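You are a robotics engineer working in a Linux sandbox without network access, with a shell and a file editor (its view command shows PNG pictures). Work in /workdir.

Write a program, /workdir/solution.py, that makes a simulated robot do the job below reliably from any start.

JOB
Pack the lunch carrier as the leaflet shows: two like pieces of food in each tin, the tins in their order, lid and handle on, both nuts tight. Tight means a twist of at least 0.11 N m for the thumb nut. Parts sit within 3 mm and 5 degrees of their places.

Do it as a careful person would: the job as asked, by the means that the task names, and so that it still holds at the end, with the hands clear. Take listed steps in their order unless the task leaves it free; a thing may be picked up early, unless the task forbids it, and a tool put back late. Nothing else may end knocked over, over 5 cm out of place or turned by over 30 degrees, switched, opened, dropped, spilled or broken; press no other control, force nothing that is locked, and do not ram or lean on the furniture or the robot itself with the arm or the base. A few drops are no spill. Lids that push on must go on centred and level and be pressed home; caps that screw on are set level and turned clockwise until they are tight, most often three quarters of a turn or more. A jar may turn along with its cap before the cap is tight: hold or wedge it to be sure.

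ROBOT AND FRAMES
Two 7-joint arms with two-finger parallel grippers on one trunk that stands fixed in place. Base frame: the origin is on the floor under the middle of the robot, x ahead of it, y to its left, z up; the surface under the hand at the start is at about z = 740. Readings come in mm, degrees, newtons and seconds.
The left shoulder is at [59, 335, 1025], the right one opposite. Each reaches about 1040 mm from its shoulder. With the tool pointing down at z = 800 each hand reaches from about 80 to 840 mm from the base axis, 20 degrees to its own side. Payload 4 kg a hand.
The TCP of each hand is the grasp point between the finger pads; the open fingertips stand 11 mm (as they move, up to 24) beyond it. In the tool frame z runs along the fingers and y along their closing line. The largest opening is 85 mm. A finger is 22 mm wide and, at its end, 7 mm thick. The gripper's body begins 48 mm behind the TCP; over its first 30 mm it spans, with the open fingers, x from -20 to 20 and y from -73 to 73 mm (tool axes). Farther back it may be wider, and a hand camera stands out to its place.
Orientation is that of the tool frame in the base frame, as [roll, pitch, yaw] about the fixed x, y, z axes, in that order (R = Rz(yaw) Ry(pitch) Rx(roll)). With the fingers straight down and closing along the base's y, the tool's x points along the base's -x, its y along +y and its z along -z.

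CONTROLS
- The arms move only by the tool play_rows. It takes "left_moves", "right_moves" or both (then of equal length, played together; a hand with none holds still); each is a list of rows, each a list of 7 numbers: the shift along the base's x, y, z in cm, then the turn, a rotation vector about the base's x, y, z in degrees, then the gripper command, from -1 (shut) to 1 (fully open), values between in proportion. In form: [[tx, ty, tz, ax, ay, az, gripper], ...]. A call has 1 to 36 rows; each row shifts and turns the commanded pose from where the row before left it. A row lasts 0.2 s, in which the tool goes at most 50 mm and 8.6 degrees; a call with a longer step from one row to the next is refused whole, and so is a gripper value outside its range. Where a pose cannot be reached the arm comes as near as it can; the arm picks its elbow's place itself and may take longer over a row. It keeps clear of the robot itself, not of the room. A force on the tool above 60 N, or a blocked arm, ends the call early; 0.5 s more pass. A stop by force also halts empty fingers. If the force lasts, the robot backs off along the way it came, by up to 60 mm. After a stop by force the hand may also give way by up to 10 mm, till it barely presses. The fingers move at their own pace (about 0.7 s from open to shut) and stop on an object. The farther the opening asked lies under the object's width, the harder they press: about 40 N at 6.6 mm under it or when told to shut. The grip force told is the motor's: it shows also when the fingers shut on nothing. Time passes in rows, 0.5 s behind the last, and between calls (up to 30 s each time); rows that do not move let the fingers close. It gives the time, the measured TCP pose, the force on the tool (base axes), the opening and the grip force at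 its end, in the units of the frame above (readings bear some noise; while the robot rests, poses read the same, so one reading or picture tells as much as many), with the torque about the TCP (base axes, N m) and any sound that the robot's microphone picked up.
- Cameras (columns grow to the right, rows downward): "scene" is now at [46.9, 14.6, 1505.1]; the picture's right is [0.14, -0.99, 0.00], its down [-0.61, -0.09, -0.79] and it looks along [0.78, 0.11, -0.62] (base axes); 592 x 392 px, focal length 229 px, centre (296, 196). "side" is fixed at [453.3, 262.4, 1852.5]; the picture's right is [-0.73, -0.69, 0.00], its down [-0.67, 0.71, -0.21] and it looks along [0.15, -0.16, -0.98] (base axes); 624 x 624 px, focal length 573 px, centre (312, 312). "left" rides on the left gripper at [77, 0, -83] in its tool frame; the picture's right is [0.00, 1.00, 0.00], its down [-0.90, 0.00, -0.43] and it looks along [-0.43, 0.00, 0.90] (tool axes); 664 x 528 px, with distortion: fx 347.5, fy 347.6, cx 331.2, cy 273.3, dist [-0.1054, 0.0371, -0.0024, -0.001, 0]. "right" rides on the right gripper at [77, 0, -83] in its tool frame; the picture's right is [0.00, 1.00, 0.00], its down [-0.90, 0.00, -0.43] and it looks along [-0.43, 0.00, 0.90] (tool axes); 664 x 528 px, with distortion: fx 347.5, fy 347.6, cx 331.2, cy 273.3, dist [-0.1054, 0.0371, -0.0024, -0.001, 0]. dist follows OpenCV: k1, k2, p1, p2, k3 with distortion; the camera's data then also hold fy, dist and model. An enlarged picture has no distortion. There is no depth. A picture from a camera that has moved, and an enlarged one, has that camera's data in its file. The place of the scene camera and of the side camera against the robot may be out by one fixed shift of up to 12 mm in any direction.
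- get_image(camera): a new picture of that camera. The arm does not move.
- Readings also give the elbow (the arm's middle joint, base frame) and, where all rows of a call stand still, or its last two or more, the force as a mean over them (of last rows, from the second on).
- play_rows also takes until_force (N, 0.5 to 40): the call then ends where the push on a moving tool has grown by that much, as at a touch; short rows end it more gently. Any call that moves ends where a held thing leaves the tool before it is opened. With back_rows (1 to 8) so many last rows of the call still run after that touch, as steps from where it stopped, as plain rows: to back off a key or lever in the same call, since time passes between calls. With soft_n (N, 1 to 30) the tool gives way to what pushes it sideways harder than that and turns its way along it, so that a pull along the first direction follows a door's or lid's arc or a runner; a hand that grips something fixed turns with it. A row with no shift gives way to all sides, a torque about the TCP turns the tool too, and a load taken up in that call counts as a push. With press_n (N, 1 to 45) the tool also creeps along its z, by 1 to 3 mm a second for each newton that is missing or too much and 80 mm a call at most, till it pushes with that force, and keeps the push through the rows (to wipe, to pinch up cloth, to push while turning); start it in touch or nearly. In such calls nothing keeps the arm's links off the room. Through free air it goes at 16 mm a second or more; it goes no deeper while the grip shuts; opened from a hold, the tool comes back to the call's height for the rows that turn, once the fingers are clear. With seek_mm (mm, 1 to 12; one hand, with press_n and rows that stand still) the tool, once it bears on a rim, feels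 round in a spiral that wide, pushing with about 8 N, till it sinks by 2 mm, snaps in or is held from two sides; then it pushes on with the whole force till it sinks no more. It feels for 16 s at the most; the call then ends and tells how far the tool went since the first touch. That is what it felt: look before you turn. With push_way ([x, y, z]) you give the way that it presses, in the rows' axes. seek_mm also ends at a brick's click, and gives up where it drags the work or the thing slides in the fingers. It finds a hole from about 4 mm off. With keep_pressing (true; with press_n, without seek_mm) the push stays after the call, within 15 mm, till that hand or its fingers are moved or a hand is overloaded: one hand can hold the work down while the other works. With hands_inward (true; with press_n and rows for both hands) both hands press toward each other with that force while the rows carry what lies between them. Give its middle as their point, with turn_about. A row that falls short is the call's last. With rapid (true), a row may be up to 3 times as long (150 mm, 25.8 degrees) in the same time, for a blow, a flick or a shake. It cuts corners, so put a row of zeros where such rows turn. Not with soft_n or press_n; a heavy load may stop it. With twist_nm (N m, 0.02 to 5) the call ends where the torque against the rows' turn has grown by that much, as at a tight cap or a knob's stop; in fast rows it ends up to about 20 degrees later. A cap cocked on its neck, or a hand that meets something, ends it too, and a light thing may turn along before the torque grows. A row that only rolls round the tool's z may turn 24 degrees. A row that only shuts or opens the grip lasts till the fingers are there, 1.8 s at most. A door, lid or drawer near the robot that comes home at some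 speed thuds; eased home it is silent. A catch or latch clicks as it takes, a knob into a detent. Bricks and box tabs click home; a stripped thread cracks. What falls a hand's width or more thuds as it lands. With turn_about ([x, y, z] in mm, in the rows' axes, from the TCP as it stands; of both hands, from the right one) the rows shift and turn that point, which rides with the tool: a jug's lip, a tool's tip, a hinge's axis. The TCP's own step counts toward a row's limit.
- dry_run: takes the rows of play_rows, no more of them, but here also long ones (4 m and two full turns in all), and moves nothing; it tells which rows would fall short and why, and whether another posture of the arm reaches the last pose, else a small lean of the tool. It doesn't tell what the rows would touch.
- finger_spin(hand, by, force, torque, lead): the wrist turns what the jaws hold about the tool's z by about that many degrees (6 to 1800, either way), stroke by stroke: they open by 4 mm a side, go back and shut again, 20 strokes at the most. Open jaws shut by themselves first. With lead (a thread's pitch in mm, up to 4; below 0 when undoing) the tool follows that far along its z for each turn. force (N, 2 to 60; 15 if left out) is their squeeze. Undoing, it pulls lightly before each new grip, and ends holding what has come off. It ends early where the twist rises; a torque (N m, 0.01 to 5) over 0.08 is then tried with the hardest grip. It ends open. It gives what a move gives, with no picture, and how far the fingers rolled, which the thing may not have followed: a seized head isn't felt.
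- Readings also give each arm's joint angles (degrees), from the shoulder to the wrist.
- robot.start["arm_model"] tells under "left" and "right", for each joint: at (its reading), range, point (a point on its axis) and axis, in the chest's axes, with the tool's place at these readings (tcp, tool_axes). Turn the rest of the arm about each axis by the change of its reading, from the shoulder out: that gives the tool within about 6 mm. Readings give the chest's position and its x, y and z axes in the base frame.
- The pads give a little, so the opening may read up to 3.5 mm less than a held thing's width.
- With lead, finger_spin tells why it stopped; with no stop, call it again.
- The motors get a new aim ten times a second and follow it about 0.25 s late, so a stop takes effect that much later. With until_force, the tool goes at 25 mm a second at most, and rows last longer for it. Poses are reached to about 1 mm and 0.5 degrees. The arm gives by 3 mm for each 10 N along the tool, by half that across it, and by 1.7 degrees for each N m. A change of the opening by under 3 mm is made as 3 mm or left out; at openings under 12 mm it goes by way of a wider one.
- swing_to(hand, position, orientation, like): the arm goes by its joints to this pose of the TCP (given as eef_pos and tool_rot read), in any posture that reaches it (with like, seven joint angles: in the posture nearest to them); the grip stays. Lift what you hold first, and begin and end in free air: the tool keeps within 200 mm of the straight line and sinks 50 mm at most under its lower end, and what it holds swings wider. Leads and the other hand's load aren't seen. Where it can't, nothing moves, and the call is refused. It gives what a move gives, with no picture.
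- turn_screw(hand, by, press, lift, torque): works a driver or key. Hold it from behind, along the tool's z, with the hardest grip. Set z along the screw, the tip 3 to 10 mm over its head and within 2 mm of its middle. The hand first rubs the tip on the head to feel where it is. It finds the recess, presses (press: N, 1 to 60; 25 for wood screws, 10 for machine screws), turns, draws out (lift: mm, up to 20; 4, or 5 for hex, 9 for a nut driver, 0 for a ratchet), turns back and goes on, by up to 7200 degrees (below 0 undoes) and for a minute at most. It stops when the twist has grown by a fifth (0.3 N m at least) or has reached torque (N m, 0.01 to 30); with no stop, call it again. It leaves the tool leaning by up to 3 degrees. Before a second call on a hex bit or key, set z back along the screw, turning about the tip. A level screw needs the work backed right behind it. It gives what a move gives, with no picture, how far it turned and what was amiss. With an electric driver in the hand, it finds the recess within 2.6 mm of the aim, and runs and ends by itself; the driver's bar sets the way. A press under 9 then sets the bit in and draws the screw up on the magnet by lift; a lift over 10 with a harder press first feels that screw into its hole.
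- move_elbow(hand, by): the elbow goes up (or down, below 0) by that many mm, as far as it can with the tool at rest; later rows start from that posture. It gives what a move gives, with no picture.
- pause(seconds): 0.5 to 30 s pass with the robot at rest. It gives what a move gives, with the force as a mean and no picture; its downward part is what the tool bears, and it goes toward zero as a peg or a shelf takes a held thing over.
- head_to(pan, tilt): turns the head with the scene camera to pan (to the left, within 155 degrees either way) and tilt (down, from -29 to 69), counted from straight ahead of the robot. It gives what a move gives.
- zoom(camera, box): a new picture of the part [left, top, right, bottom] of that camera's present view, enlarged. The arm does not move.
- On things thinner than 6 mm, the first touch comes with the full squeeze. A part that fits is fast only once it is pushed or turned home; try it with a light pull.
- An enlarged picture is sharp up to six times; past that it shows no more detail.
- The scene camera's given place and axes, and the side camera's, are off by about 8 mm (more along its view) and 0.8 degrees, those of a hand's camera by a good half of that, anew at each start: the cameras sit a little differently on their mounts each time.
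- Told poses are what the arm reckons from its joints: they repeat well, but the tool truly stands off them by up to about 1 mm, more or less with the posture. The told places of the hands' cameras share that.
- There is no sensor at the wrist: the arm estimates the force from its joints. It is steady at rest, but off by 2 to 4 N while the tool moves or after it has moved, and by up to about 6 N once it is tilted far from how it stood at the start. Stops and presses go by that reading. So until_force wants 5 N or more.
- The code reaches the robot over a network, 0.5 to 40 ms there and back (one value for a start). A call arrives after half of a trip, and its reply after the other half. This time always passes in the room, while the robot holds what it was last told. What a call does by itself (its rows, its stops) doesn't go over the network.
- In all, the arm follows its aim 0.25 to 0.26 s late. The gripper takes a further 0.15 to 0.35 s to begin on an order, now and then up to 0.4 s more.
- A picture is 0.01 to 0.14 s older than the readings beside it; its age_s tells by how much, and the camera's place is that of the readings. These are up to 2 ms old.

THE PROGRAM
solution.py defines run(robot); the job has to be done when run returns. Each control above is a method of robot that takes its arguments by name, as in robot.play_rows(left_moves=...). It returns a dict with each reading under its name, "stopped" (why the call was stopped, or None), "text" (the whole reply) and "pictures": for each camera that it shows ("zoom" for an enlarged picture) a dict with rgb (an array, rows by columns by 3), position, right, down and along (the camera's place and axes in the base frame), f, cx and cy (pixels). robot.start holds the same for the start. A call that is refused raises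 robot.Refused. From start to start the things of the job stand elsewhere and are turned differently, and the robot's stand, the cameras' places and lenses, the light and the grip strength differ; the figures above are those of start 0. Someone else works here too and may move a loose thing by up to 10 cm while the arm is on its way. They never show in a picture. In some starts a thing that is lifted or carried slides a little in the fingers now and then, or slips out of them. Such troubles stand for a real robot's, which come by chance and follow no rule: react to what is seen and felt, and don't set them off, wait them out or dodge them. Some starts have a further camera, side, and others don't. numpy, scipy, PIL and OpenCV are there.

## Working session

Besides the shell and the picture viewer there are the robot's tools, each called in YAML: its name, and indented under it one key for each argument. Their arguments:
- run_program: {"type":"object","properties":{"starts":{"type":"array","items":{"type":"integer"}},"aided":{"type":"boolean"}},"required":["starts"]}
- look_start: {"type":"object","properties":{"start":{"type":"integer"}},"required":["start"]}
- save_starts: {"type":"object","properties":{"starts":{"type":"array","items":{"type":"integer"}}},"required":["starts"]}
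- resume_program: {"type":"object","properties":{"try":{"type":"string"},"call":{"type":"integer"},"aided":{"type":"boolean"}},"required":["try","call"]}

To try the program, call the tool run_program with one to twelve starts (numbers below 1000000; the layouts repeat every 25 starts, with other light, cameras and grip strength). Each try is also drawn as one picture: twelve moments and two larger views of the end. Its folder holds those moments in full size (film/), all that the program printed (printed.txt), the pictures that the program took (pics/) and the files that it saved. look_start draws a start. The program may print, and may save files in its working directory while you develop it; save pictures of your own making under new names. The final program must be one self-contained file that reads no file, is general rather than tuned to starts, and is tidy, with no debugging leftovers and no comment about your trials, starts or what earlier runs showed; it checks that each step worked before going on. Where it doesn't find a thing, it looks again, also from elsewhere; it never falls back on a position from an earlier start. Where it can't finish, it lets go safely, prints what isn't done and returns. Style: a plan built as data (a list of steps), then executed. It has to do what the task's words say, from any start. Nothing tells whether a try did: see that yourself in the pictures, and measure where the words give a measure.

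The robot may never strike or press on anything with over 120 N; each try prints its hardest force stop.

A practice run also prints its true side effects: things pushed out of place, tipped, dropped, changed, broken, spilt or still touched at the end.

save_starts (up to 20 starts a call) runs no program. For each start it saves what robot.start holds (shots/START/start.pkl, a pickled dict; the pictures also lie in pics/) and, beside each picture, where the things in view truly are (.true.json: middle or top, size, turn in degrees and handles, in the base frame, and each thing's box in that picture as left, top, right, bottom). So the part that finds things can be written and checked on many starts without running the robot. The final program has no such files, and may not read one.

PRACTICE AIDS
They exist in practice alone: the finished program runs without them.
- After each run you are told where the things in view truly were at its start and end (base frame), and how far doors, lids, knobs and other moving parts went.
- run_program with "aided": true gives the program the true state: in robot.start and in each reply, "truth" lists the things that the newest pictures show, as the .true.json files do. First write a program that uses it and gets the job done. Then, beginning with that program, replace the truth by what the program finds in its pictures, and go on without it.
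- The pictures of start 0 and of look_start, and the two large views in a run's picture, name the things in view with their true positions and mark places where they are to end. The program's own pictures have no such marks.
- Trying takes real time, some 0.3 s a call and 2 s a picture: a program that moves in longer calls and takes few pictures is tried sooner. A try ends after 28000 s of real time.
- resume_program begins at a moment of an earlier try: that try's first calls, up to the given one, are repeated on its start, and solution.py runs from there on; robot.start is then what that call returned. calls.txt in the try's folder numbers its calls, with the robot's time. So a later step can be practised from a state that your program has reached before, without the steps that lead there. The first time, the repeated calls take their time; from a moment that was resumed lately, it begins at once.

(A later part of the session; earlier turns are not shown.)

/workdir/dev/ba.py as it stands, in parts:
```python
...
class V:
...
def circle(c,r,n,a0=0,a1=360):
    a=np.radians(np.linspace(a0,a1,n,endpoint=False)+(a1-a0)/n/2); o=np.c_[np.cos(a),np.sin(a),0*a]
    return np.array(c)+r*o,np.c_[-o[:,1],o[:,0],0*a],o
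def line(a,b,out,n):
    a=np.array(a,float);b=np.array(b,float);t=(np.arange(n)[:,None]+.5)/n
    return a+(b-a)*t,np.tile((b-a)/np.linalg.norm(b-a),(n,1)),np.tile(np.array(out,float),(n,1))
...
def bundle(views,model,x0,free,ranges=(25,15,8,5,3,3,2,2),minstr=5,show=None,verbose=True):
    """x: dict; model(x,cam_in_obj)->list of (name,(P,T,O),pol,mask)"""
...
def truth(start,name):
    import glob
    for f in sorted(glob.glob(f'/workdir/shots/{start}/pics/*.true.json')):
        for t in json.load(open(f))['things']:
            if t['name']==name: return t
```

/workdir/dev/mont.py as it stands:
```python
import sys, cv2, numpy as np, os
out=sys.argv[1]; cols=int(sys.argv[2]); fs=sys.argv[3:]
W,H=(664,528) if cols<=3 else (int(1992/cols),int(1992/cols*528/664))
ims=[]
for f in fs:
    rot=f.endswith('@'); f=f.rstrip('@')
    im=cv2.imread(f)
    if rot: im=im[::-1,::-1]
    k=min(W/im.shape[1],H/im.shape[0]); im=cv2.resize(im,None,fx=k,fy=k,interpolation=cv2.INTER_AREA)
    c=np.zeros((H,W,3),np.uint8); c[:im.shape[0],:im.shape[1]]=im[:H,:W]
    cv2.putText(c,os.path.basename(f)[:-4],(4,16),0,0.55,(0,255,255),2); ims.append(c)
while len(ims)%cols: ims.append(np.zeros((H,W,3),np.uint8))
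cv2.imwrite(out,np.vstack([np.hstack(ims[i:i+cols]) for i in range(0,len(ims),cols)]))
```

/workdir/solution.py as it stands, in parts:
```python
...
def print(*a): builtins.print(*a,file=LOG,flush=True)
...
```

View /workdir/dev/m1.png

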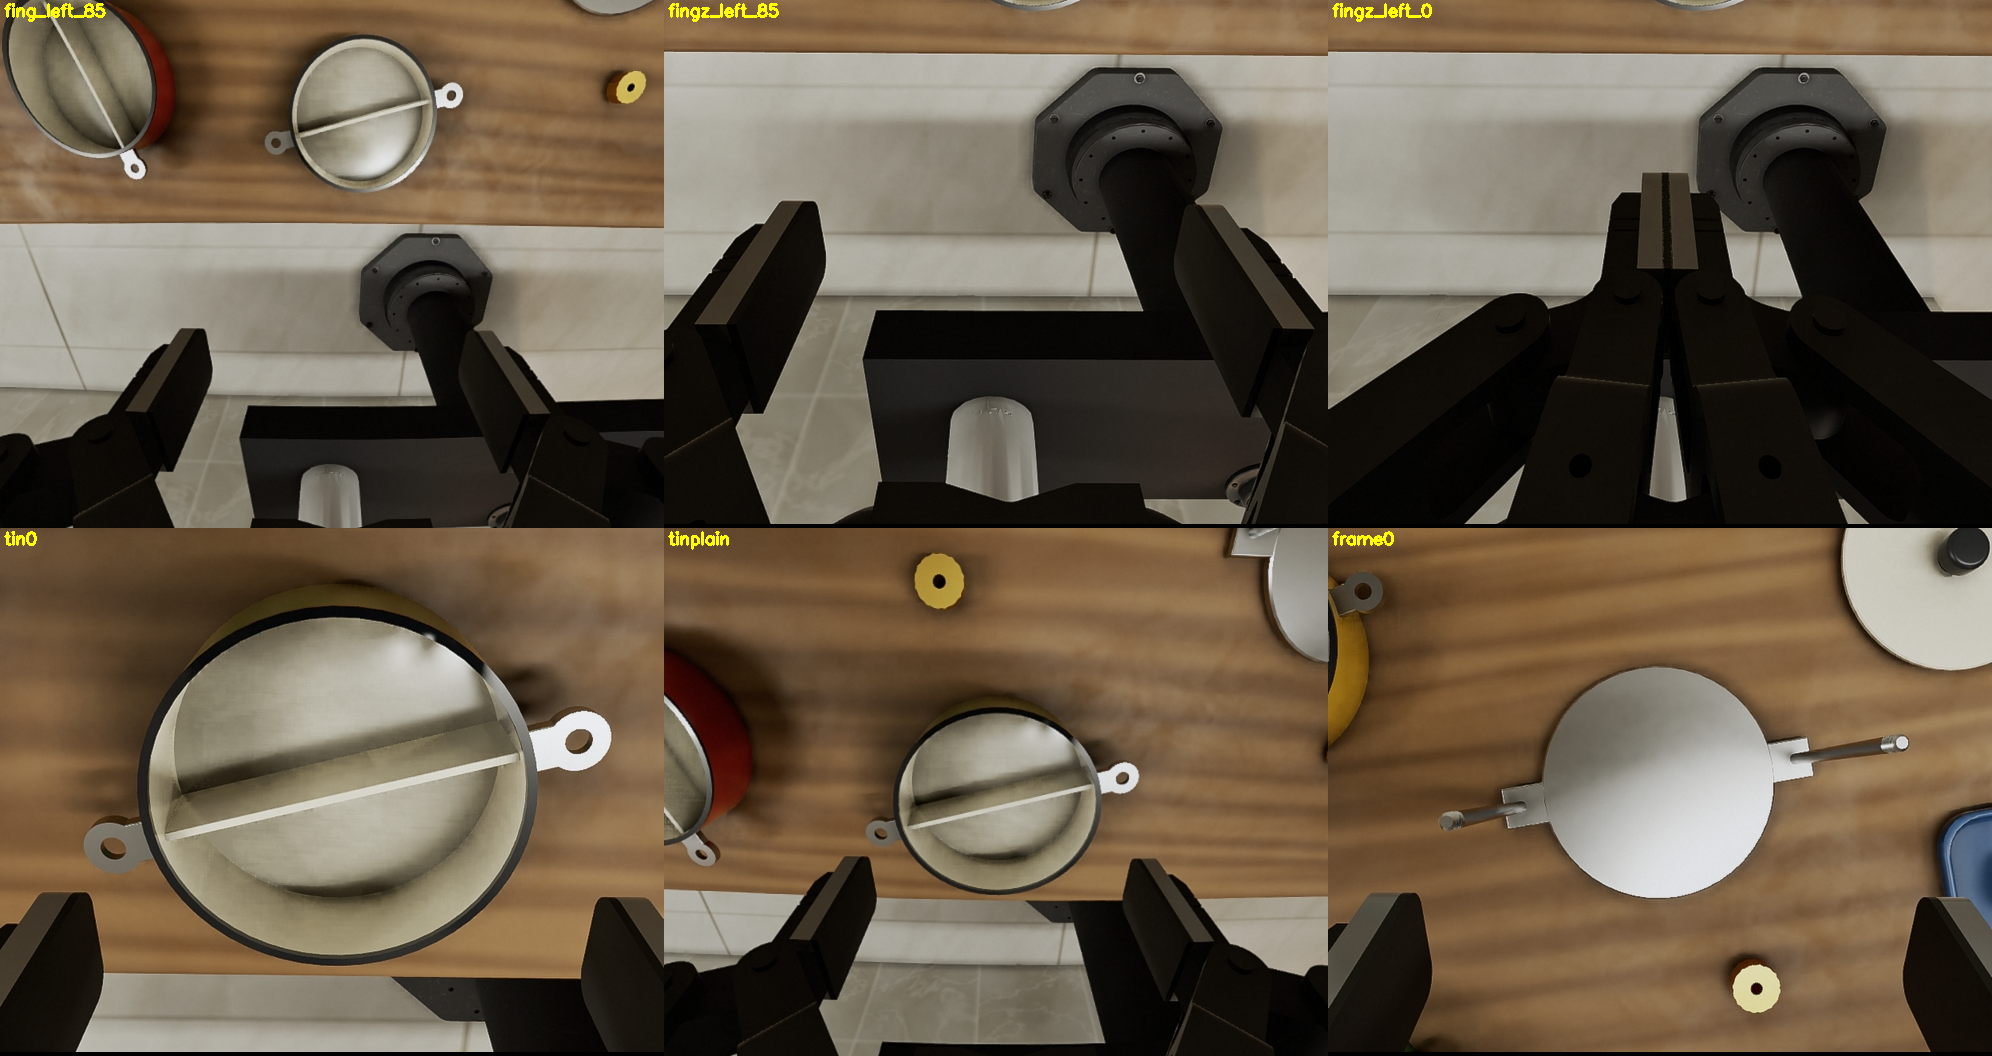

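View /workdir/dev/m2.png

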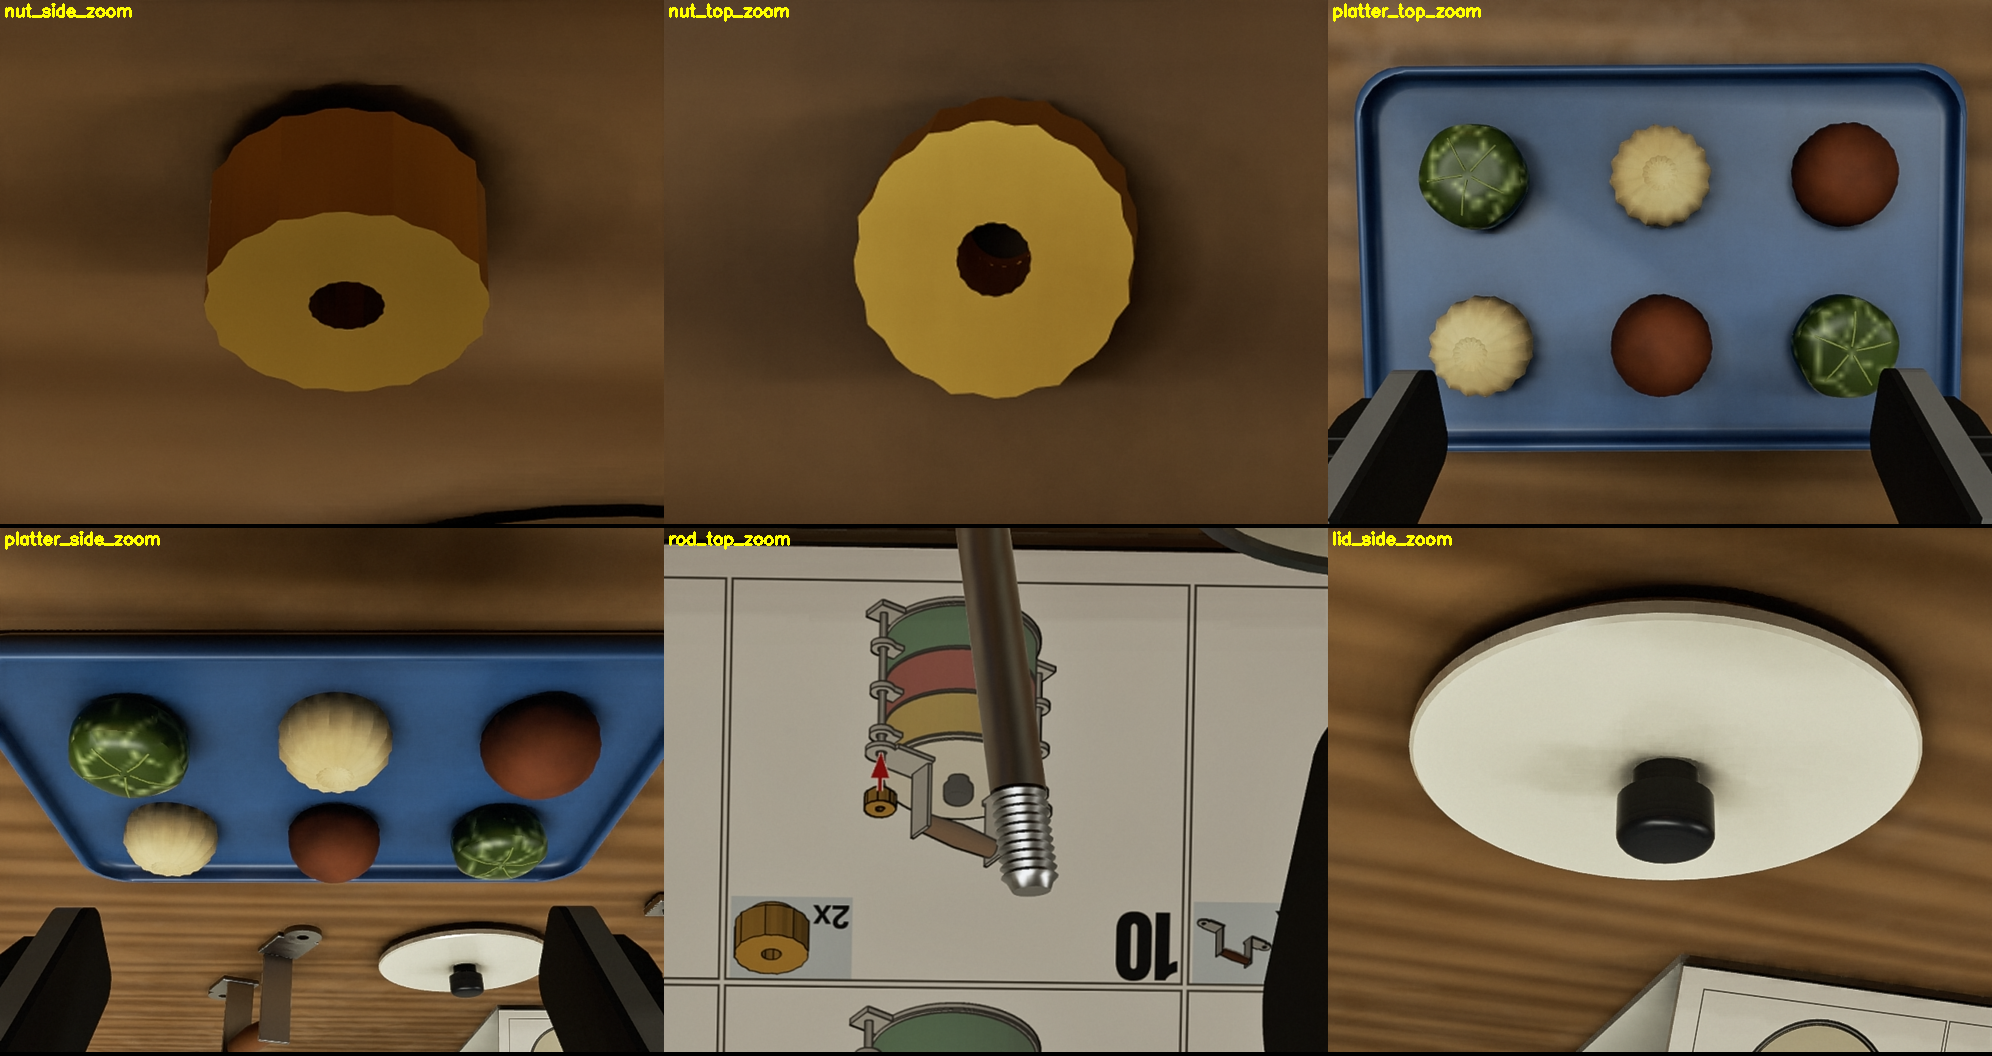

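```bash
cd /workdir/dev; python3 -c "
import cv2,numpy as np,pickle
ims=[]
for st,h in((0,'left'),(10,'right'),(23,'left')):
    a=cv2.imread(f'../runs/008_start{st}/fingz_{h}_85.png'); b=cv2.imread(f'../runs/008_start{st}/fingz_{h}_0.png')
    g=lambda x:(255*(x/255.)**0.55).astype(np.uint8)
    ims.append(np.hstack([cv2.resize(g(a[170:450,0:200]),None,fx=2,fy=2,interpolation=cv2.INTER_CUBIC),cv2.resize(g(b[150:430,270:400]),None,fx=2,fy=2,interpolation=cv2.INTER_CUBIC)]))
cv2.imwrite('m1.png',np.hstack(ims))
o=pickle.load(open('../runs/008_start0/fingz_left_85.pkl','rb')); p=o['pictures']['zoom']; print({k:(v if k!='rgb' else v.shape) for k,v in p.items()}); print(o['text'][:600]); print(o['reading'].keys())
o=pickle.load(open('../runs/008_start0/fing_left_85.pkl','rb')); p=o['pictures']['left']; print({k:(v if k!='rgb' else v.shape) for k,v in p.items()})
"; sed -n '97,140p' ../runs/008_start0/solution.py | cut -c1-220
```

```text
{'position': array([ 654.3,  329.5, 1089.9]), 'right': array([ 4.1e-03, -1.0e+00,  6.0e-04]), 'down': array([-0.986 , -0.0042, -0.1667]), 'along': array([ 0.1667,  0.    , -0.986 ]), 'f': 390.8, 'cx': 329.7, 'cy': 191.2, 'age_s': 0.087, 'rgb': (524, 664, 3)}
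1.12 times; it has an f, cx and cy of its own
dict_keys(['stopped', 'text', 'time_s', 'left_eef_pos', 'left_tool_rot', 'left_force', 'left_mean force', 'left_torque', 'left_finger_gap', 'left_finger_force', 'left_joint angles', 'left_elbow', 'right_eef_pos', 'right_tool_rot', 'right_force', 'right_mean force', 'right_torque', 'right_finger_gap', 'right_finger_force', 'right_joint angles', 'right_elbow', "left joints allow a turn about the tool's z of", 'chest position', 'chest axes', 'head pan, tilt'])
{'position': array([ 654.3,  329.5, 1089.9]), 'right': array([ 4.1e-03, -1.0e+00,  6.0e-04]), 'down': array([-0.986 , -0.0041, -0.1667]), 'along': array([ 0.1667,  0.    , -0.986 ]), 'f': 347.5, 'cx': 331.2, 'cy': 273.3, 'fy': 347.6, 'dist': array([-0.1054,  0.0371, -0.0024, -0.001 ,  0.    ]), 'model': 'radial', 'age_s': 0.094, 'rgb': (528, 664, 3)}
    for h,y in(('left',330),('right',-200)):
        p=[520,y,1000]
        o=b.call('swing_to',hand=h,position=p,orientation=[180,0,0],like=[0,25,0,85,0,70,0]); b.sync(h); b.show('swing',h,o)
        b.move(h,[640,y,980],ori(180,35,0))
        for g in (0,85):
            b.jaw(h,g)
            b.zoom(h,[60,200,604,528],f'fingz_{h}_{g}')
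        b.snap(h,f'fing_{h}_85')
        if h=='left':
            G=np.array(b.T['green tin'][0]['centre'])
            for i,(yaw,t,az,d) in enumerate([(180,25,0,200),(180,0,0,220),(100,0,0,220),(45,0,0,220),(60,20,60,240),(180,25,0,320),(260,0,0,220),(315,0,0,220),(290,20,-70,240)]):
                b.move(h,*b.lookpose(G,d,ori(yaw,t,az)),still=2); b.zoomat(h,G,210,f'tin{i}')
            b.move(h,[450,450,1050],ori(180))
```

View /workdir/dev/m1.png

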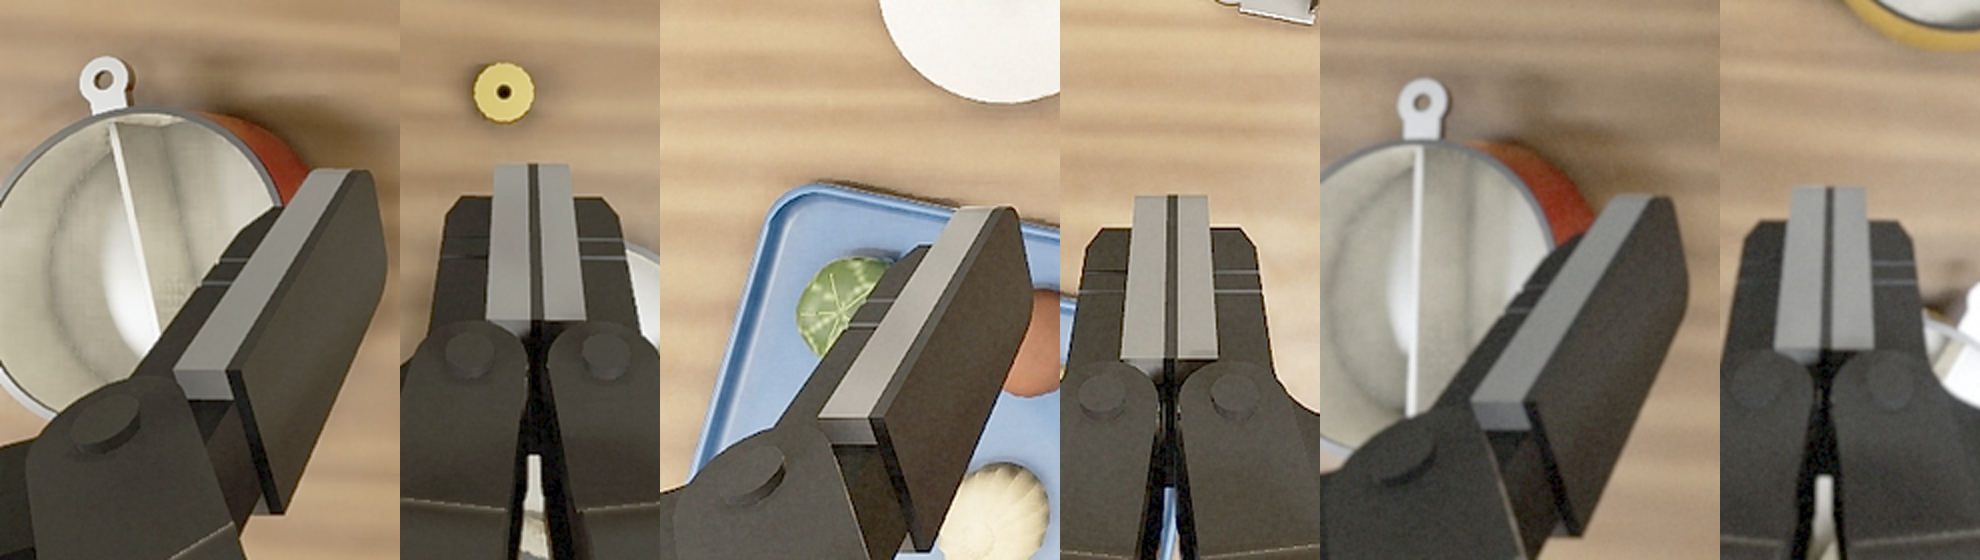

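```bash
cd /workdir/dev; export OMP_NUM_THREADS=1; cat > fit_fing.py <<'E'
from ba import *
from fit_tin import tin
def fing(x,c,v):
    E=[]; op=v.gap>40; g=x['go'] if op else x['gs']; z1=x['zo'] if op else x['zs']; z0=z1-x['L']; X=x['X']; tl=x['to'] if op else x['ts']
    for s in(1,-1):
        def P(xx,y,z): return [xx,s*(g/2+y+tl*(z-z0)/37),z]
        E.append(('in%d'%op,line(P(X,x['a'],z0+1),P(X,x['a'],z1-6),[0,-s,0],20),-1,True))
        E.append(('out%d'%op,line(P(X,x['b'],z0+1),P(X,x['b'],z1-14),[0,s,0],16),-1,True))
        E.append(('root%d'%op,line(P(X,x['a']+.8,z0),P(X,x['b']-.8,z0),[0,0,-1],8),-1,True))
        E.append(('tip%d'%op,line(P(X-x['rx'],x['a']+.8,z1-x['rz']),P(X-x['rx'],x['b']-.8,z1-x['rz']),[0,0,1],8),0,True))
        if op:
            E.append(('far',line(P(-X,0,z0+2),P(-X,0,z1-6),[-1,0,0],20),1,True))
            E.append(('end',line(P(-6,0,z1),P(6,0,z1),[0,0,1],10),1,True))
    return E
C=['c%d'%i for i in range(6)]
G=dict(tool=1,go=85,gs=0,zo=11,zs=24.3,L=37.5,X=11,a=1,b=7,rx=1.,rz=1.,to=0,ts=0)
if __name__=='__main__':
  for st in(0,6,10,15,23):
    t=truth(st,'green tin')
    vs=[V(f'../runs/008_start{st}/tin{i}.pkl') for i in range(9)]
    x=dict(x=t['centre'][0],y=t['centre'][1],z=740,yaw=t['yaw'],ro=60.1,ri=57.1,zi=38,ex=75,ez=32,er=9.55,hr=4.1,dy=1.5,dz=33,zb=0,rb=60,zf=4,rf=57)
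    x=bundle(vs,tin,x,['c0','c1','c2'],ranges=(40,30,20,12),verbose=0)
    x=bundle(vs,tin,x,['x','y','z']+C,ranges=(12,8,5,3),verbose=0)
    x['ears']=1; print(st,t['centre'],t['yaw'])
    x=bundle(vs,tin,x,['x','y','z','yaw']+C,ranges=(8,5,3,3,2),minstr=3)
    json.dump({k:float(v) for k,v in x.items()},open(f'cal8_{st}.json','w'))
    fs=[V(f'../runs/008_start{st}/fingz_left_{g}.pkl') for g in(85,0)]
    y=dict(G); y.update({k:x[k] for k in C})
    y=bundle(fs,fing,y,['c0','c1','c2'],ranges=(12,8,5),verbose=0)
    y=bundle(fs,fing,y,['c0','c1','c2','go','gs','zo','L','b','rz'],ranges=(5,4,3,3,2),verbose=2,minstr=3,show='t')
E
python3 fit_fing.py | cut -c1-330
```

```text
0 [587.0, 306.0, 760.0] -75.0
x=586.62 y=305.85 z=740.19 yaw=-74.70 c0=-4.08 c1=-2.73 c2=0.16 c3=-0.19 c4=-0.30 c5=0.65 | med 0.32 n 2665
c0=-6.82 c1=-2.63 c2=4.12 go=82.70 gs=-0.61 zo=11.86 L=36.95 b=5.81 rz=2.96 | med 0.14 n 268
    {'end': (-0.01, 0.06, 20), 'far': (0.01, 0.13, 40), 'in0': (0.16, 0.22, 40), 'in1': (-0.08, 0.09, 40), 'out0': (0.4, 0.41, 32), 'out1': (-0.12, 0.12, 32), 'root0': (0.02, 0.02, 16), 'root1': (-0.04, 0.24, 16), 'tip0': (0.12, 0.17, 16), 'tip1': (-0.12, 0.16, 16)}
    per view [0.13 0.21]
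6 [621.0, 417.0, 760.0] -77.0
x=621.06 y=417.06 z=740.08 yaw=-76.58 c0=-6.02 c1=5.87 c2=0.46 c3=-0.24 c4=0.18 c5=-0.61 | med 0.34 n 2649
c0=-8.17 c1=5.61 c2=3.56 go=83.35 gs=-0.59 zo=11.73 L=37.06 b=5.87 rz=2.88 | med 0.22 n 266
    {'end': (0.05, 0.16, 20), 'far': (-0.01, 0.17, 40), 'in0': (0.44, 0.44, 40), 'in1': (-0.16, 0.16, 40), 'out0': (0.27, 0.27, 32), 'out1': (-0.23, 0.23, 32), 'root0': (-0.06, 0.16, 14), 'root1': (0.01, 0.04, 16), 'tip0': (0.16, 0.45, 16), 'tip1': (-0.0, 0.23, 16)}
    per view [0.19 0.33]
10 [547.0, 361.0, 760.0] -84.0
x=547.42 y=360.30 z=740.27 yaw=-83.79 c0=4.01 c1=0.04 c2=-0.26 c3=-0.09 c4=-0.07 c5=-0.00 | med 0.35 n 2695
c0=0.48 c1=0.00 c2=4.03 go=81.92 gs=-0.67 zo=12.07 L=36.66 b=5.77 rz=3.05 | med 0.11 n 268
    {'end': (0.02, 0.13, 20), 'far': (0.0, 0.06, 40), 'in0': (0.34, 0.38, 40), 'in1': (-0.09, 0.09, 40), 'out0': (0.12, 0.27, 32), 'out1': (-0.1, 0.1, 32), 'root0': (0.05, 0.05, 16), 'root1': (-0.19, 0.38, 16), 'tip0': (0.17, 0.17, 16), 'tip1': (-0.05, 0.11, 16)}
    per view [0.1  0.18]
15 [535.0, 357.0, 760.0] -88.0
x=535.43 y=356.38 z=739.83 yaw=-88.10 c0=-3.74 c1=2.36 c2=-5.97 c3=-0.03 c4=0.60 c5=0.31 | med 0.39 n 2627
c0=-5.73 c1=2.15 c2=-3.15 go=83.64 gs=-0.92 zo=11.68 L=37.16 b=6.02 rz=2.66 | med 0.16 n 268
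    {'end': (-0.02, 0.16, 20), 'far': (0.03, 0.15, 40), 'in0': (0.47, 0.62, 40), 'in1': (-0.03, 0.13, 40), 'out0': (0.02, 0.13, 32), 'out1': (-0.04, 0.14, 32), 'root0': (0.0, 0.06, 16), 'root1': (0.08, 0.31, 16), 'tip0': (0.01, 0.06, 16), 'tip1': (0.51, 0.52, 16)}
    per view [0.17 0.15]
23 [558.0, 308.0, 760.0] -32.0
x=558.30 y=308.35 z=739.94 yaw=-31.95 c0=0.32 c1=1.94 c2=0.22 c3=-0.10 c4=0.16 c5=0.38 | med 0.38 n 2644
c0=-1.54 c1=1.68 c2=2.84 go=83.86 gs=-0.79 zo=11.58 L=37.20 b=6.07 rz=2.37 | med 0.16 n 268
    {'end': (-0.01, 0.25, 20), 'far': (0.02, 0.06, 40), 'in0': (0.18, 0.31, 40), 'in1': (-0.08, 0.08, 40), 'out0': (0.27, 0.37, 32), 'out1': (-0.13, 0.14, 32), 'root0': (0.05, 0.19, 16), 'root1': (0.56, 0.75, 16), 'tip0': (0.01, 0.38, 16), 'tip1': (0.03, 0.04, 16)}
    per view [0.1  0.27]
```

```bash
cd /workdir/dev; export OMP_NUM_THREADS=1; cat > f2.py <<'E'
from fit_fing import *
import ba
STS=(0,6,10,15,23)
cals={st:json.load(open(f'cal8_{st}.json')) for st in STS}
class W(V):
    def cam(s,cal): return V.cam(s,s.base+cal)
fs={}
for st in STS:
    for g in(85,0):
        v=W(f'../runs/008_start{st}/fingz_left_{g}.pkl'); v.base=np.array([cals[st].get('c%d'%i,0) for i in range(11)]); fs[st,g]=v
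G.update(rx=0,rz=2.6,b=6.1,gs=-.6,zo=11.6)
y=dict(G)
y=bundle(list(fs.values()),fing,y,['zo','zs'],ranges=(12,8,5),verbose=1)
y=bundle(list(fs.values()),fing,y,['zo','zs','go','gs','L','b','rz','X','a','ts'],ranges=(5,4,3,3),verbose=2)
G1=dict(y)
# alternate: per-start 6-dof from fingers, then geometry
allv={}
for it in range(3):
  for st in STS:
    for h in('left','right'):
        if it==0:
            vs=[W(f'../runs/008_start{st}/fingz_{h}_{g}.pkl') for g in(85,0)]; allv[st,h]=vs
            for v in vs: v.base=np.zeros(11)
            z=bundle(vs,fing,dict(y),C[:3],ranges=(40,30,20,12,8),verbose=0)
        else: vs=allv[st,h]; z=dict(y)
        z=bundle(vs,fing,z,C,ranges=(5,3,3,2),verbose=0,minstr=3)
        c=vs[0].base+np.array([z.get('c%d'%i,0) for i in range(11)])
        for v in vs: v.base=c
        if it==2: print(st,h,c[:6], c[:6]-fs[st,0].base[:6] if h=='left' else '',[v.gap for v in vs])
  y=bundle([v for vs in allv.values() for v in vs],fing,y,['zs','gs','L','b','rz','X','a','ts','to'],ranges=(3,2),verbose=2 if it==2 else 1,minstr=3)
json.dump({k:float(v) for k,v in y.items()},open('fing.json','w'))
E
python3 f2.py | cut -c1-330
```

```text
zo=10.83 zs=23.88 | med 0.95 n 1340
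zo=10.41 zs=23.47 go=84.91 gs=-2.98 L=36.33 b=7.26 rz=2.04 X=10.46 a=2.19 ts=0.06 | med 0.37 n 1340
    {'end': (0.01, 0.39, 100), 'far': (-0.02, 0.4, 200), 'in0': (0.23, 0.49, 200), 'in1': (-0.1, 0.3, 200), 'out0': (0.2, 0.3, 160), 'out1': (-0.26, 0.39, 160), 'root0': (0.18, 0.43, 80), 'root1': (-0.11, 0.67, 80), 'tip0': (0.11, 0.23, 80), 'tip1': (-0.04, 0.35, 80)}
    per view [0.15 0.41 0.21 0.27 0.53 0.41 0.49 0.31 0.49 0.61]
zs=23.49 gs=-3.06 L=36.30 b=7.32 rz=1.96 X=10.40 a=2.21 ts=0.04 to=-0.02 | med 0.16 n 2678
zs=23.50 gs=-3.07 L=36.30 b=7.32 rz=1.96 X=10.40 a=2.21 ts=0.05 to=-0.03 | med 0.16 n 2677
0 left [-4.24 -2.89  0.32 -0.26 -0.38  0.63] [-0.16 -0.16  0.17 -0.07 -0.08 -0.02] [85.0, 0.0]
0 right [ 1.87  2.28 -4.64  0.07  0.51 -0.33]  [85.0, 0.0]
6 left [-6.26  6.06  0.42 -0.38  0.29 -0.64] [-0.24  0.19 -0.05 -0.14  0.12 -0.03] [85.2, 0.0]
6 right [-1.22 -3.04 -6.31  0.42 -0.33  0.26]  [84.8, 0.0]
10 left [ 4.12  0.07 -0.77 -0.15 -0.06 -0.06] [ 0.11  0.03 -0.51 -0.06  0.01 -0.05] [84.7, 0.0]
10 right [ 1.66  0.83  0.58 -0.14 -0.2  -0.07]  [85.3, 0.0]
15 left [-4.09  2.82 -6.14 -0.19  0.82  0.11] [-0.35  0.46 -0.17 -0.16  0.22 -0.2 ] [85.1, 0.0]
15 right [ 7.33  0.06 -0.67  0.7   0.16 -0.12]  [84.7, 0.0]
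23 left [0.46 1.55 0.71 0.1  0.04 0.31] [ 0.14 -0.39  0.49  0.2  -0.12 -0.06] [85.2, 0.0]
23 right [ 3.56 -2.06 -5.16 -0.23 -0.82 -0.28]  [84.8, 0.0]
zs=23.50 gs=-3.08 L=36.30 b=7.32 rz=1.95 X=10.40 a=2.21 ts=0.05 to=-0.03 | med 0.16 n 2677
    {'end': (-0.03, 0.12, 199), 'far': (0.03, 0.11, 399), 'in0': (0.3, 0.39, 400), 'in1': (-0.1, 0.14, 400), 'out0': (0.16, 0.24, 320), 'out1': (-0.11, 0.12, 320), 'root0': (0.05, 0.16, 159), 'root1': (-0.04, 0.1, 160), 'tip0': (0.09, 0.22, 160), 'tip1': (-0.17, 0.35, 160)}
    per view [0.1  0.23 0.08 0.27 0.14 0.28 0.11 0.18 0.15 0.28 0.08 0.35 0.18 0.28 0.11 0.14 0.25 0.33 0.14 0.2 ]
```

```bash
cd /workdir/dev; python3 mont.py m1.png 3 ../runs/007_start0/{handle0,handle2,handle4}.png ../runs/007_start4/{handle1,frame3}.png ../runs/007_start6/frame2.png; sed -n '/^def run/,$p' ../runs/007_start0/solution.py | cut -c1-260 | tail -12
```

```text
        b.move(h,*b.lookpose(Fm,d,ori(yaw,t,az)),still=2); b.zoomat(h,Fm,290,f'frame{i}')
    b.move(h,[450,450,1050],ori(180))
    h='right'
    L=np.array(b.T['carrier lid'][0]['centre'])
    for i,(yaw,t,az,d) in enumerate([(200,35,20,220),(110,30,20,240),(290,30,20,240),(50,30,20,260),(200,50,20,220)]):
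        b.move(h,*b.lookpose(L,d,ori(yaw,t,az)),still=2); b.zoomat(h,L,170,f'lid{i}')
    H=np.array(b.T['carrier handle'][0]['centre'])
    for i,(yaw,t,az,d) in enumerate([(190,35,10,240),(100,30,10,260),(280,30,10,260),(50,35,30,280),(190,50,10,240)]):
        b.move(h,*b.lookpose(H,d,ori(yaw,t,az)),still=2); b.zoomat(h,H,220,f'handle{i}')
    b.move(h,[520,-200,950],ori(180))
    for d in ([0,0,-3],[0,0,-3],[0,0,-3],[1,0,-1],[0,1,-1],[-1,0,-1],[0,0,-20],[0,0,-20],[20,0,0],[0,20,0],[0,0,30]):
        b.by(h,d,step=5); b.still(h,2)
```

View /workdir/dev/m1.png

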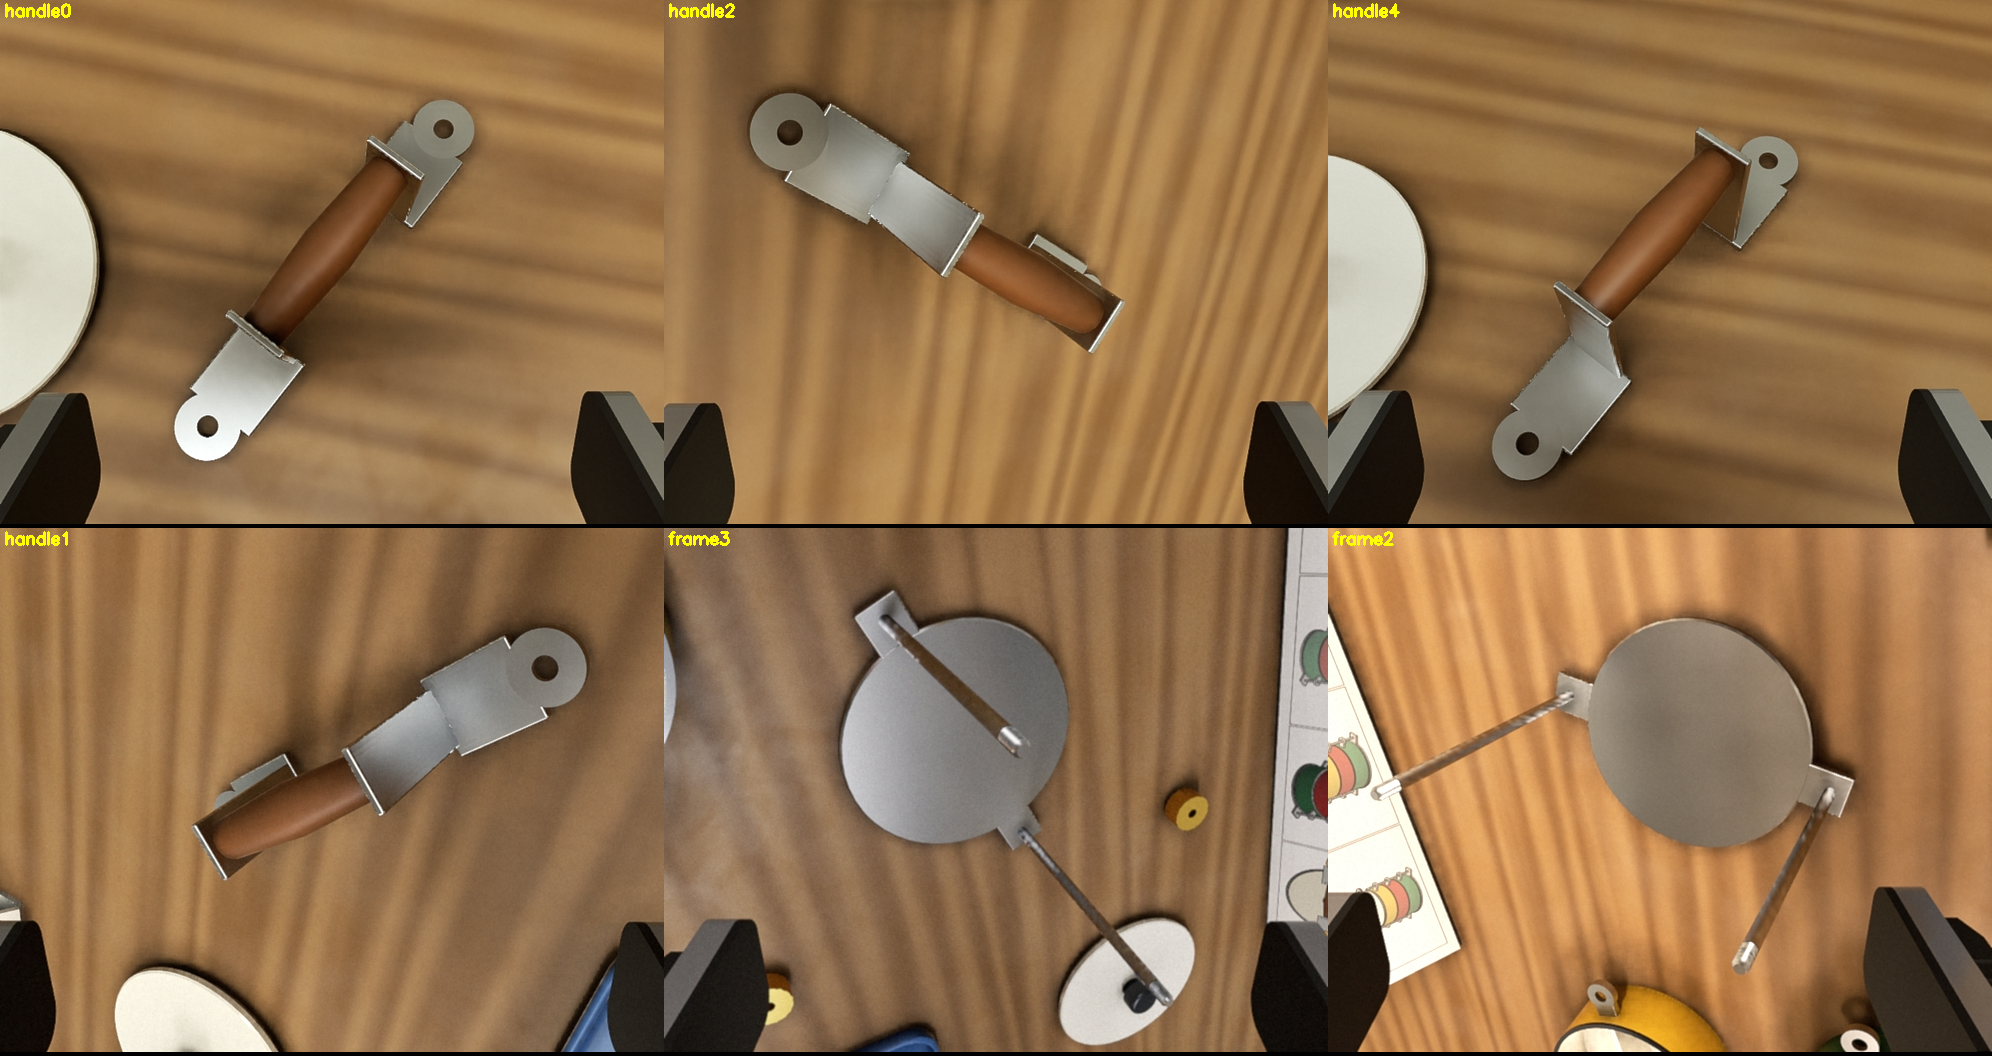

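```bash
cd /workdir/dev; export OMP_NUM_THREADS=1; cat > f3.py <<'E'
from fit_fing import *
FG=json.load(open('fing.json'))
class W(V):
    base=np.zeros(11)
    def cam(s,cal): return V.cam(s,s.base+cal)
def calib(st,h):
    vs=[W(f'../runs/007_start{st}/fingz_{h}_{g}.pkl') for g in(85,0)]
    z=dict(FG); z=bundle(vs,fing,z,C[:3],ranges=(40,30,20,12,8),verbose=0); z=bundle(vs,fing,z,C,ranges=(5,3,3,2),verbose=0,minstr=3)
    return np.array([z.get('c%d'%i,0) for i in range(11)])
def sides(c,ctr,r,z0,z1,n):
    d=c[:2]-ctr; D=np.linalg.norm(d); a=np.arctan2(d[1],d[0]); b=np.arccos(min(.99,r/D)); out=[]
    for s in(1,-1):
        o=np.array([np.cos(a+s*b),np.sin(a+s*b),0]); out.append(line([*(ctr+r*o[:2]),z0],[*(ctr+r*o[:2]),z1],o,n))
    return tuple(np.vstack([o[k] for o in out]) for k in range(3))
def frame(x,c,v):
    o=circle([0,0,x['dz']],x['dr'],90); far=(o[2]*(c-o[0])).sum(1)<0; k=np.abs(o[0][:,1])>12
    E=[('discf',o,0,k&far),('discn',circle([0,0,x['dzn']],x['dr'],90),0,k&~far)]
    for s in(1,-1):
        E.append(('tabe',line([s*x['tx'],-8,x['tz']],[s*x['tx'],8,x['tz']],[s,0,0],8),0,True))
        for t in(1,-1): E.append(('tabs',line([s*65,t*x['ty'],x['tz']],[s*82,t*x['ty'],x['tz']],[0,t,0],8),0,True))
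        ctr=np.array([s*x['rx0'],0]); E.append(('rod',sides(c,ctr,x['rr'],20,132,25),0,True)); E.append(('thr',sides(c,ctr,x['tr'],137,145,6),0,True))
        o=circle([*ctr,x['pz']],x['pr'],12); E.append(('top',o,0,(o[2]*(c-o[0])).sum(1)<0))
    return E
def lid(x,c,v):
    o=circle([0,0,x['lz']],x['lr'],90); far=(o[2]*(c-o[0])).sum(1)<0
    k=circle([0,0,x['kz']],x['kr'],36); kf=(k[2]*(c-k[0])).sum(1)<0
    return [('far',o,-1,far),('near',circle([0,0,x['lzn']],x['lrn'],90),-1,~far),('knobf',k,1,kf),('knobn',circle([0,0,x['kzn']],x['kr'],36),1,~kf)]
def handle(x,c,v):
    E=[]
    def vis(P):
        t=np.linspace(.02,1,60)[:,None,None]; Q=P+(c-P)*t*(64-P[:,2:])/(c[2]-P[:,2:])
        return ~((np.abs(Q[...,1])<13.5)&(((np.abs(np.abs(Q[...,0])-35)<2.5))|((np.abs(Q[...,0])<36)&(Q[...,2]>41)))).any(0)
    def add(n,o,p=0): E.append((n,o,p,vis(o[0])))
    for s in(1,-1):
        add('ring',circle([s*x['ex'],0,x['fz']],x['er'],24,-105+90-90*s,105+90-90*s)); add('hole',circle([s*x['ex'],0,x['fz']],x['hr'],12),1)
        for t in(1,-1):
            add('foot',line([s*38,t*x['fy'],x['fz']],[s*65,t*x['fy'],x['fz']],[0,t,0],10))
        E.append(('upo',line([s*x['uo'],-11,x['uz']],[s*x['uo'],11,x['uz']],[s,0,0],10),-1,True)); E.append(('upi',line([s*x['ui'],-11,x['uz']],[s*x['ui'],11,x['uz']],[-s,0,0],10),-1,True))
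        for t in(1,-1):
            E.append(('upv',line([s*x['uo'],t*x['uy'],10],[s*x['uo'],t*x['uy'],58],[0,t,0],10),0,s*c[0]>70))
        d=c[1:]-[0,x['bz']]; a=np.arctan2(d[1],d[0])+s*np.arccos(9/np.linalg.norm(d)); o=np.array([0,np.cos(a),np.sin(a)])
        for t in(1,-1): E.append(('bar',line([0,0,x['bz']]+o*x['br'],[t*24,0,x['bz']]+o*x['be'],o,8),0,True))
    return E
if __name__=='__main__':
  for nm,h,tn,model,g in(('frame','left','carrier frame',frame,dict(dz=7,dzn=7,dr=63,tx=84,ty=10,tz=6,rx0=75,rr=3,tr=3,pz=146.5,pr=2.4)),
    ('lid','right','carrier lid',lid,dict(lz=10,lr=60,lzn=10,lrn=60,kz=27.5,kr=11,kzn=18)),
    ('handle','right','carrier handle',handle,dict(ex=75,er=12.5,hr=4.1,fz=4,fy=15,uo=36.5,ui=33.5,uz=62,uy=12,bz=52,br=9.6,be=8))):
    for st in(0,4,6):
        W.base=np.zeros(11); W.base=calib(st,h); t=truth(st,tn)
        vs=[W(f'../runs/007_start{st}/{nm}{i}.pkl') for i in range(5)]
        x=dict(g,x=t['centre'][0],y=t['centre'][1],z=740,yaw=t['yaw']); print(nm,st,t['centre'][:2],t['yaw'])
        x=bundle(vs,model,x,['x','y','yaw','z'][:4 if nm!='lid' else 2],ranges=(8,5,3),verbose=0)
        x=bundle(vs,model,x,['x','y']+['yaw']*(nm!='lid')+list(g),ranges=(5,4,3,3),verbose=2,show=nm[0],minstr=4); print('   z',round(x['z'],2))
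E
python3 f3.py | cut -c1-300
```

```text
frame 0 [735.0, 100.0] -90.0
x=735.16 y=99.25 yaw=-90.00 dz=7.92 dzn=4.83 dr=62.34 tx=84.09 ty=10.67 tz=7.15 rx0=75.17 rr=2.93 tr=2.79 pz=148.53 pr=2.01 | med 0.28 n 1298
    {'discf': (-0.01, 0.18, 278), 'discn': (-0.06, 0.55, 108), 'rod': (-0.0, 0.22, 496), 'tabe': (-0.03, 0.42, 77), 'tabs': (-0.02, 0.3, 158), 'thr': (0.04, 0.61, 120), 'top': (0.0, 0.35, 61)}
    per view [0.25 0.24 0.26 0.3  0.38]
   z 737.7
frame 4 [697.0, 290.0] 109.0
x=699.33 y=291.23 yaw=109.19 dz=7.03 dzn=4.22 dr=62.68 tx=84.19 ty=10.50 tz=7.70 rx0=75.64 rr=2.66 tr=2.48 pz=146.81 pr=2.73 | med 0.85 n 1255
    {'discf': (0.03, 0.67, 262), 'discn': (0.01, 0.55, 114), 'rod': (-0.07, 1.22, 489), 'tabe': (0.12, 0.76, 79), 'tabs': (-0.07, 0.57, 153), 'thr': (0.2, 0.75, 111), 'top': (0.09, 0.91, 47)}
    per view [0.7  1.41 0.56 1.17 0.74]
   z 737.85
frame 6 [717.0, 183.0] 157.0
x=718.03 y=183.04 yaw=157.30 dz=7.53 dzn=4.65 dr=62.44 tx=83.94 ty=10.82 tz=6.82 rx0=75.34 rr=2.91 tr=2.98 pz=147.73 pr=2.12 | med 0.33 n 1279
    {'discf': (-0.01, 0.24, 288), 'discn': (0.04, 0.57, 97), 'rod': (-0.0, 0.29, 499), 'tabe': (-0.13, 0.49, 77), 'tabs': (0.0, 0.36, 156), 'thr': (0.01, 0.44, 108), 'top': (0.02, 0.31, 54)}
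    per view [0.24 0.37 0.27 0.39 0.38]
   z 738.15
lid 0 [827.0, -78.0] 79.0
x=826.77 y=-76.79 lz=9.04 lr=59.80 lzn=9.32 lrn=60.29 kz=27.18 kr=11.06 kzn=14.54 | med 0.47 n 623
    {'far': (-0.03, 0.43, 320), 'knobf': (-0.1, 0.61, 97), 'knobn': (0.08, 0.71, 76), 'near': (-0.0, 0.5, 130)}
    per view [0.24 0.32 0.49 0.97 0.71]
   z 740
lid 4 [786.0, 40.0] -98.0
x=785.40 y=40.15 lz=10.26 lr=59.61 lzn=9.92 lrn=59.77 kz=28.12 kr=11.11 kzn=17.12 | med 0.45 n 616
    {'far': (-0.05, 0.43, 323), 'knobf': (0.03, 0.5, 99), 'knobn': (-0.11, 0.54, 67), 'near': (-0.04, 0.41, 127)}
    per view [0.2  0.56 0.26 1.14 0.64]
   z 740
lid 6 [816.0, -12.0] -100.0
x=816.87 y=-11.61 lz=10.16 lr=60.13 lzn=10.30 lrn=60.39 kz=28.54 kr=11.06 kzn=16.24 | med 0.49 n 620
    {'far': (-0.02, 0.44, 321), 'knobf': (-0.05, 0.64, 97), 'knobn': (0.13, 0.71, 73), 'near': (0.01, 0.41, 129)}
    per view [0.14 0.31 1.56 0.79 0.82]
   z 740
handle 0 [854.0, -225.0] -28.0
x=853.08 y=-224.18 yaw=-28.17 ex=74.92 er=12.55 hr=4.05 fz=3.86 fy=14.90 uo=36.56 ui=34.07 uz=61.77 uy=10.65 bz=51.87 br=9.35 be=7.92 | med 0.5 n 896
    {'bar': (-0.03, 0.33, 160), 'foot': (0.06, 0.54, 161), 'hole': (-0.01, 0.56, 107), 'ring': (0.02, 0.63, 215), 'upi': (0.04, 0.42, 100), 'upo': (-0.14, 0.35, 93), 'upv': (-0.04, 0.92, 60)}
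    per view [0.4  0.22 0.53 0.64 0.8 ]
   z 739.66
handle 4 [727.0, -173.0] -135.0
x=726.62 y=-173.62 yaw=-135.37 ex=74.63 er=12.52 hr=4.03 fz=4.38 fy=14.76 uo=36.33 ui=34.12 uz=62.09 uy=10.59 bz=52.16 br=9.35 be=7.94 | med 0.47 n 849
    {'bar': (0.06, 0.26, 157), 'foot': (-0.03, 0.65, 157), 'hole': (-0.01, 0.56, 91), 'ring': (-0.0, 0.51, 189), 'upi': (-0.13, 0.51, 99), 'upo': (0.02, 0.47, 96), 'upv': (-0.06, 0.46, 60)}
    per view [0.46 0.52 0.31 0.8  0.48]
   z 740.39
handle 6 [860.0, -161.0] -144.0
x=860.38 y=-160.91 yaw=-143.66 ex=75.29 er=12.58 hr=4.08 fz=3.91 fy=14.83 uo=36.80 ui=34.30 uz=61.42 uy=10.77 bz=52.37 br=9.31 be=8.02 | med 0.44 n 847
    {'bar': (-0.03, 0.41, 157), 'foot': (0.03, 0.45, 155), 'hole': (0.02, 0.47, 87), 'ring': (0.02, 0.42, 197), 'upi': (-0.12, 0.34, 96), 'upo': (-0.07, 0.45, 96), 'upv': (0.03, 0.72, 59)}
    per view [0.48 0.27 0.57 0.36 1.  ]
   z 740.97
```

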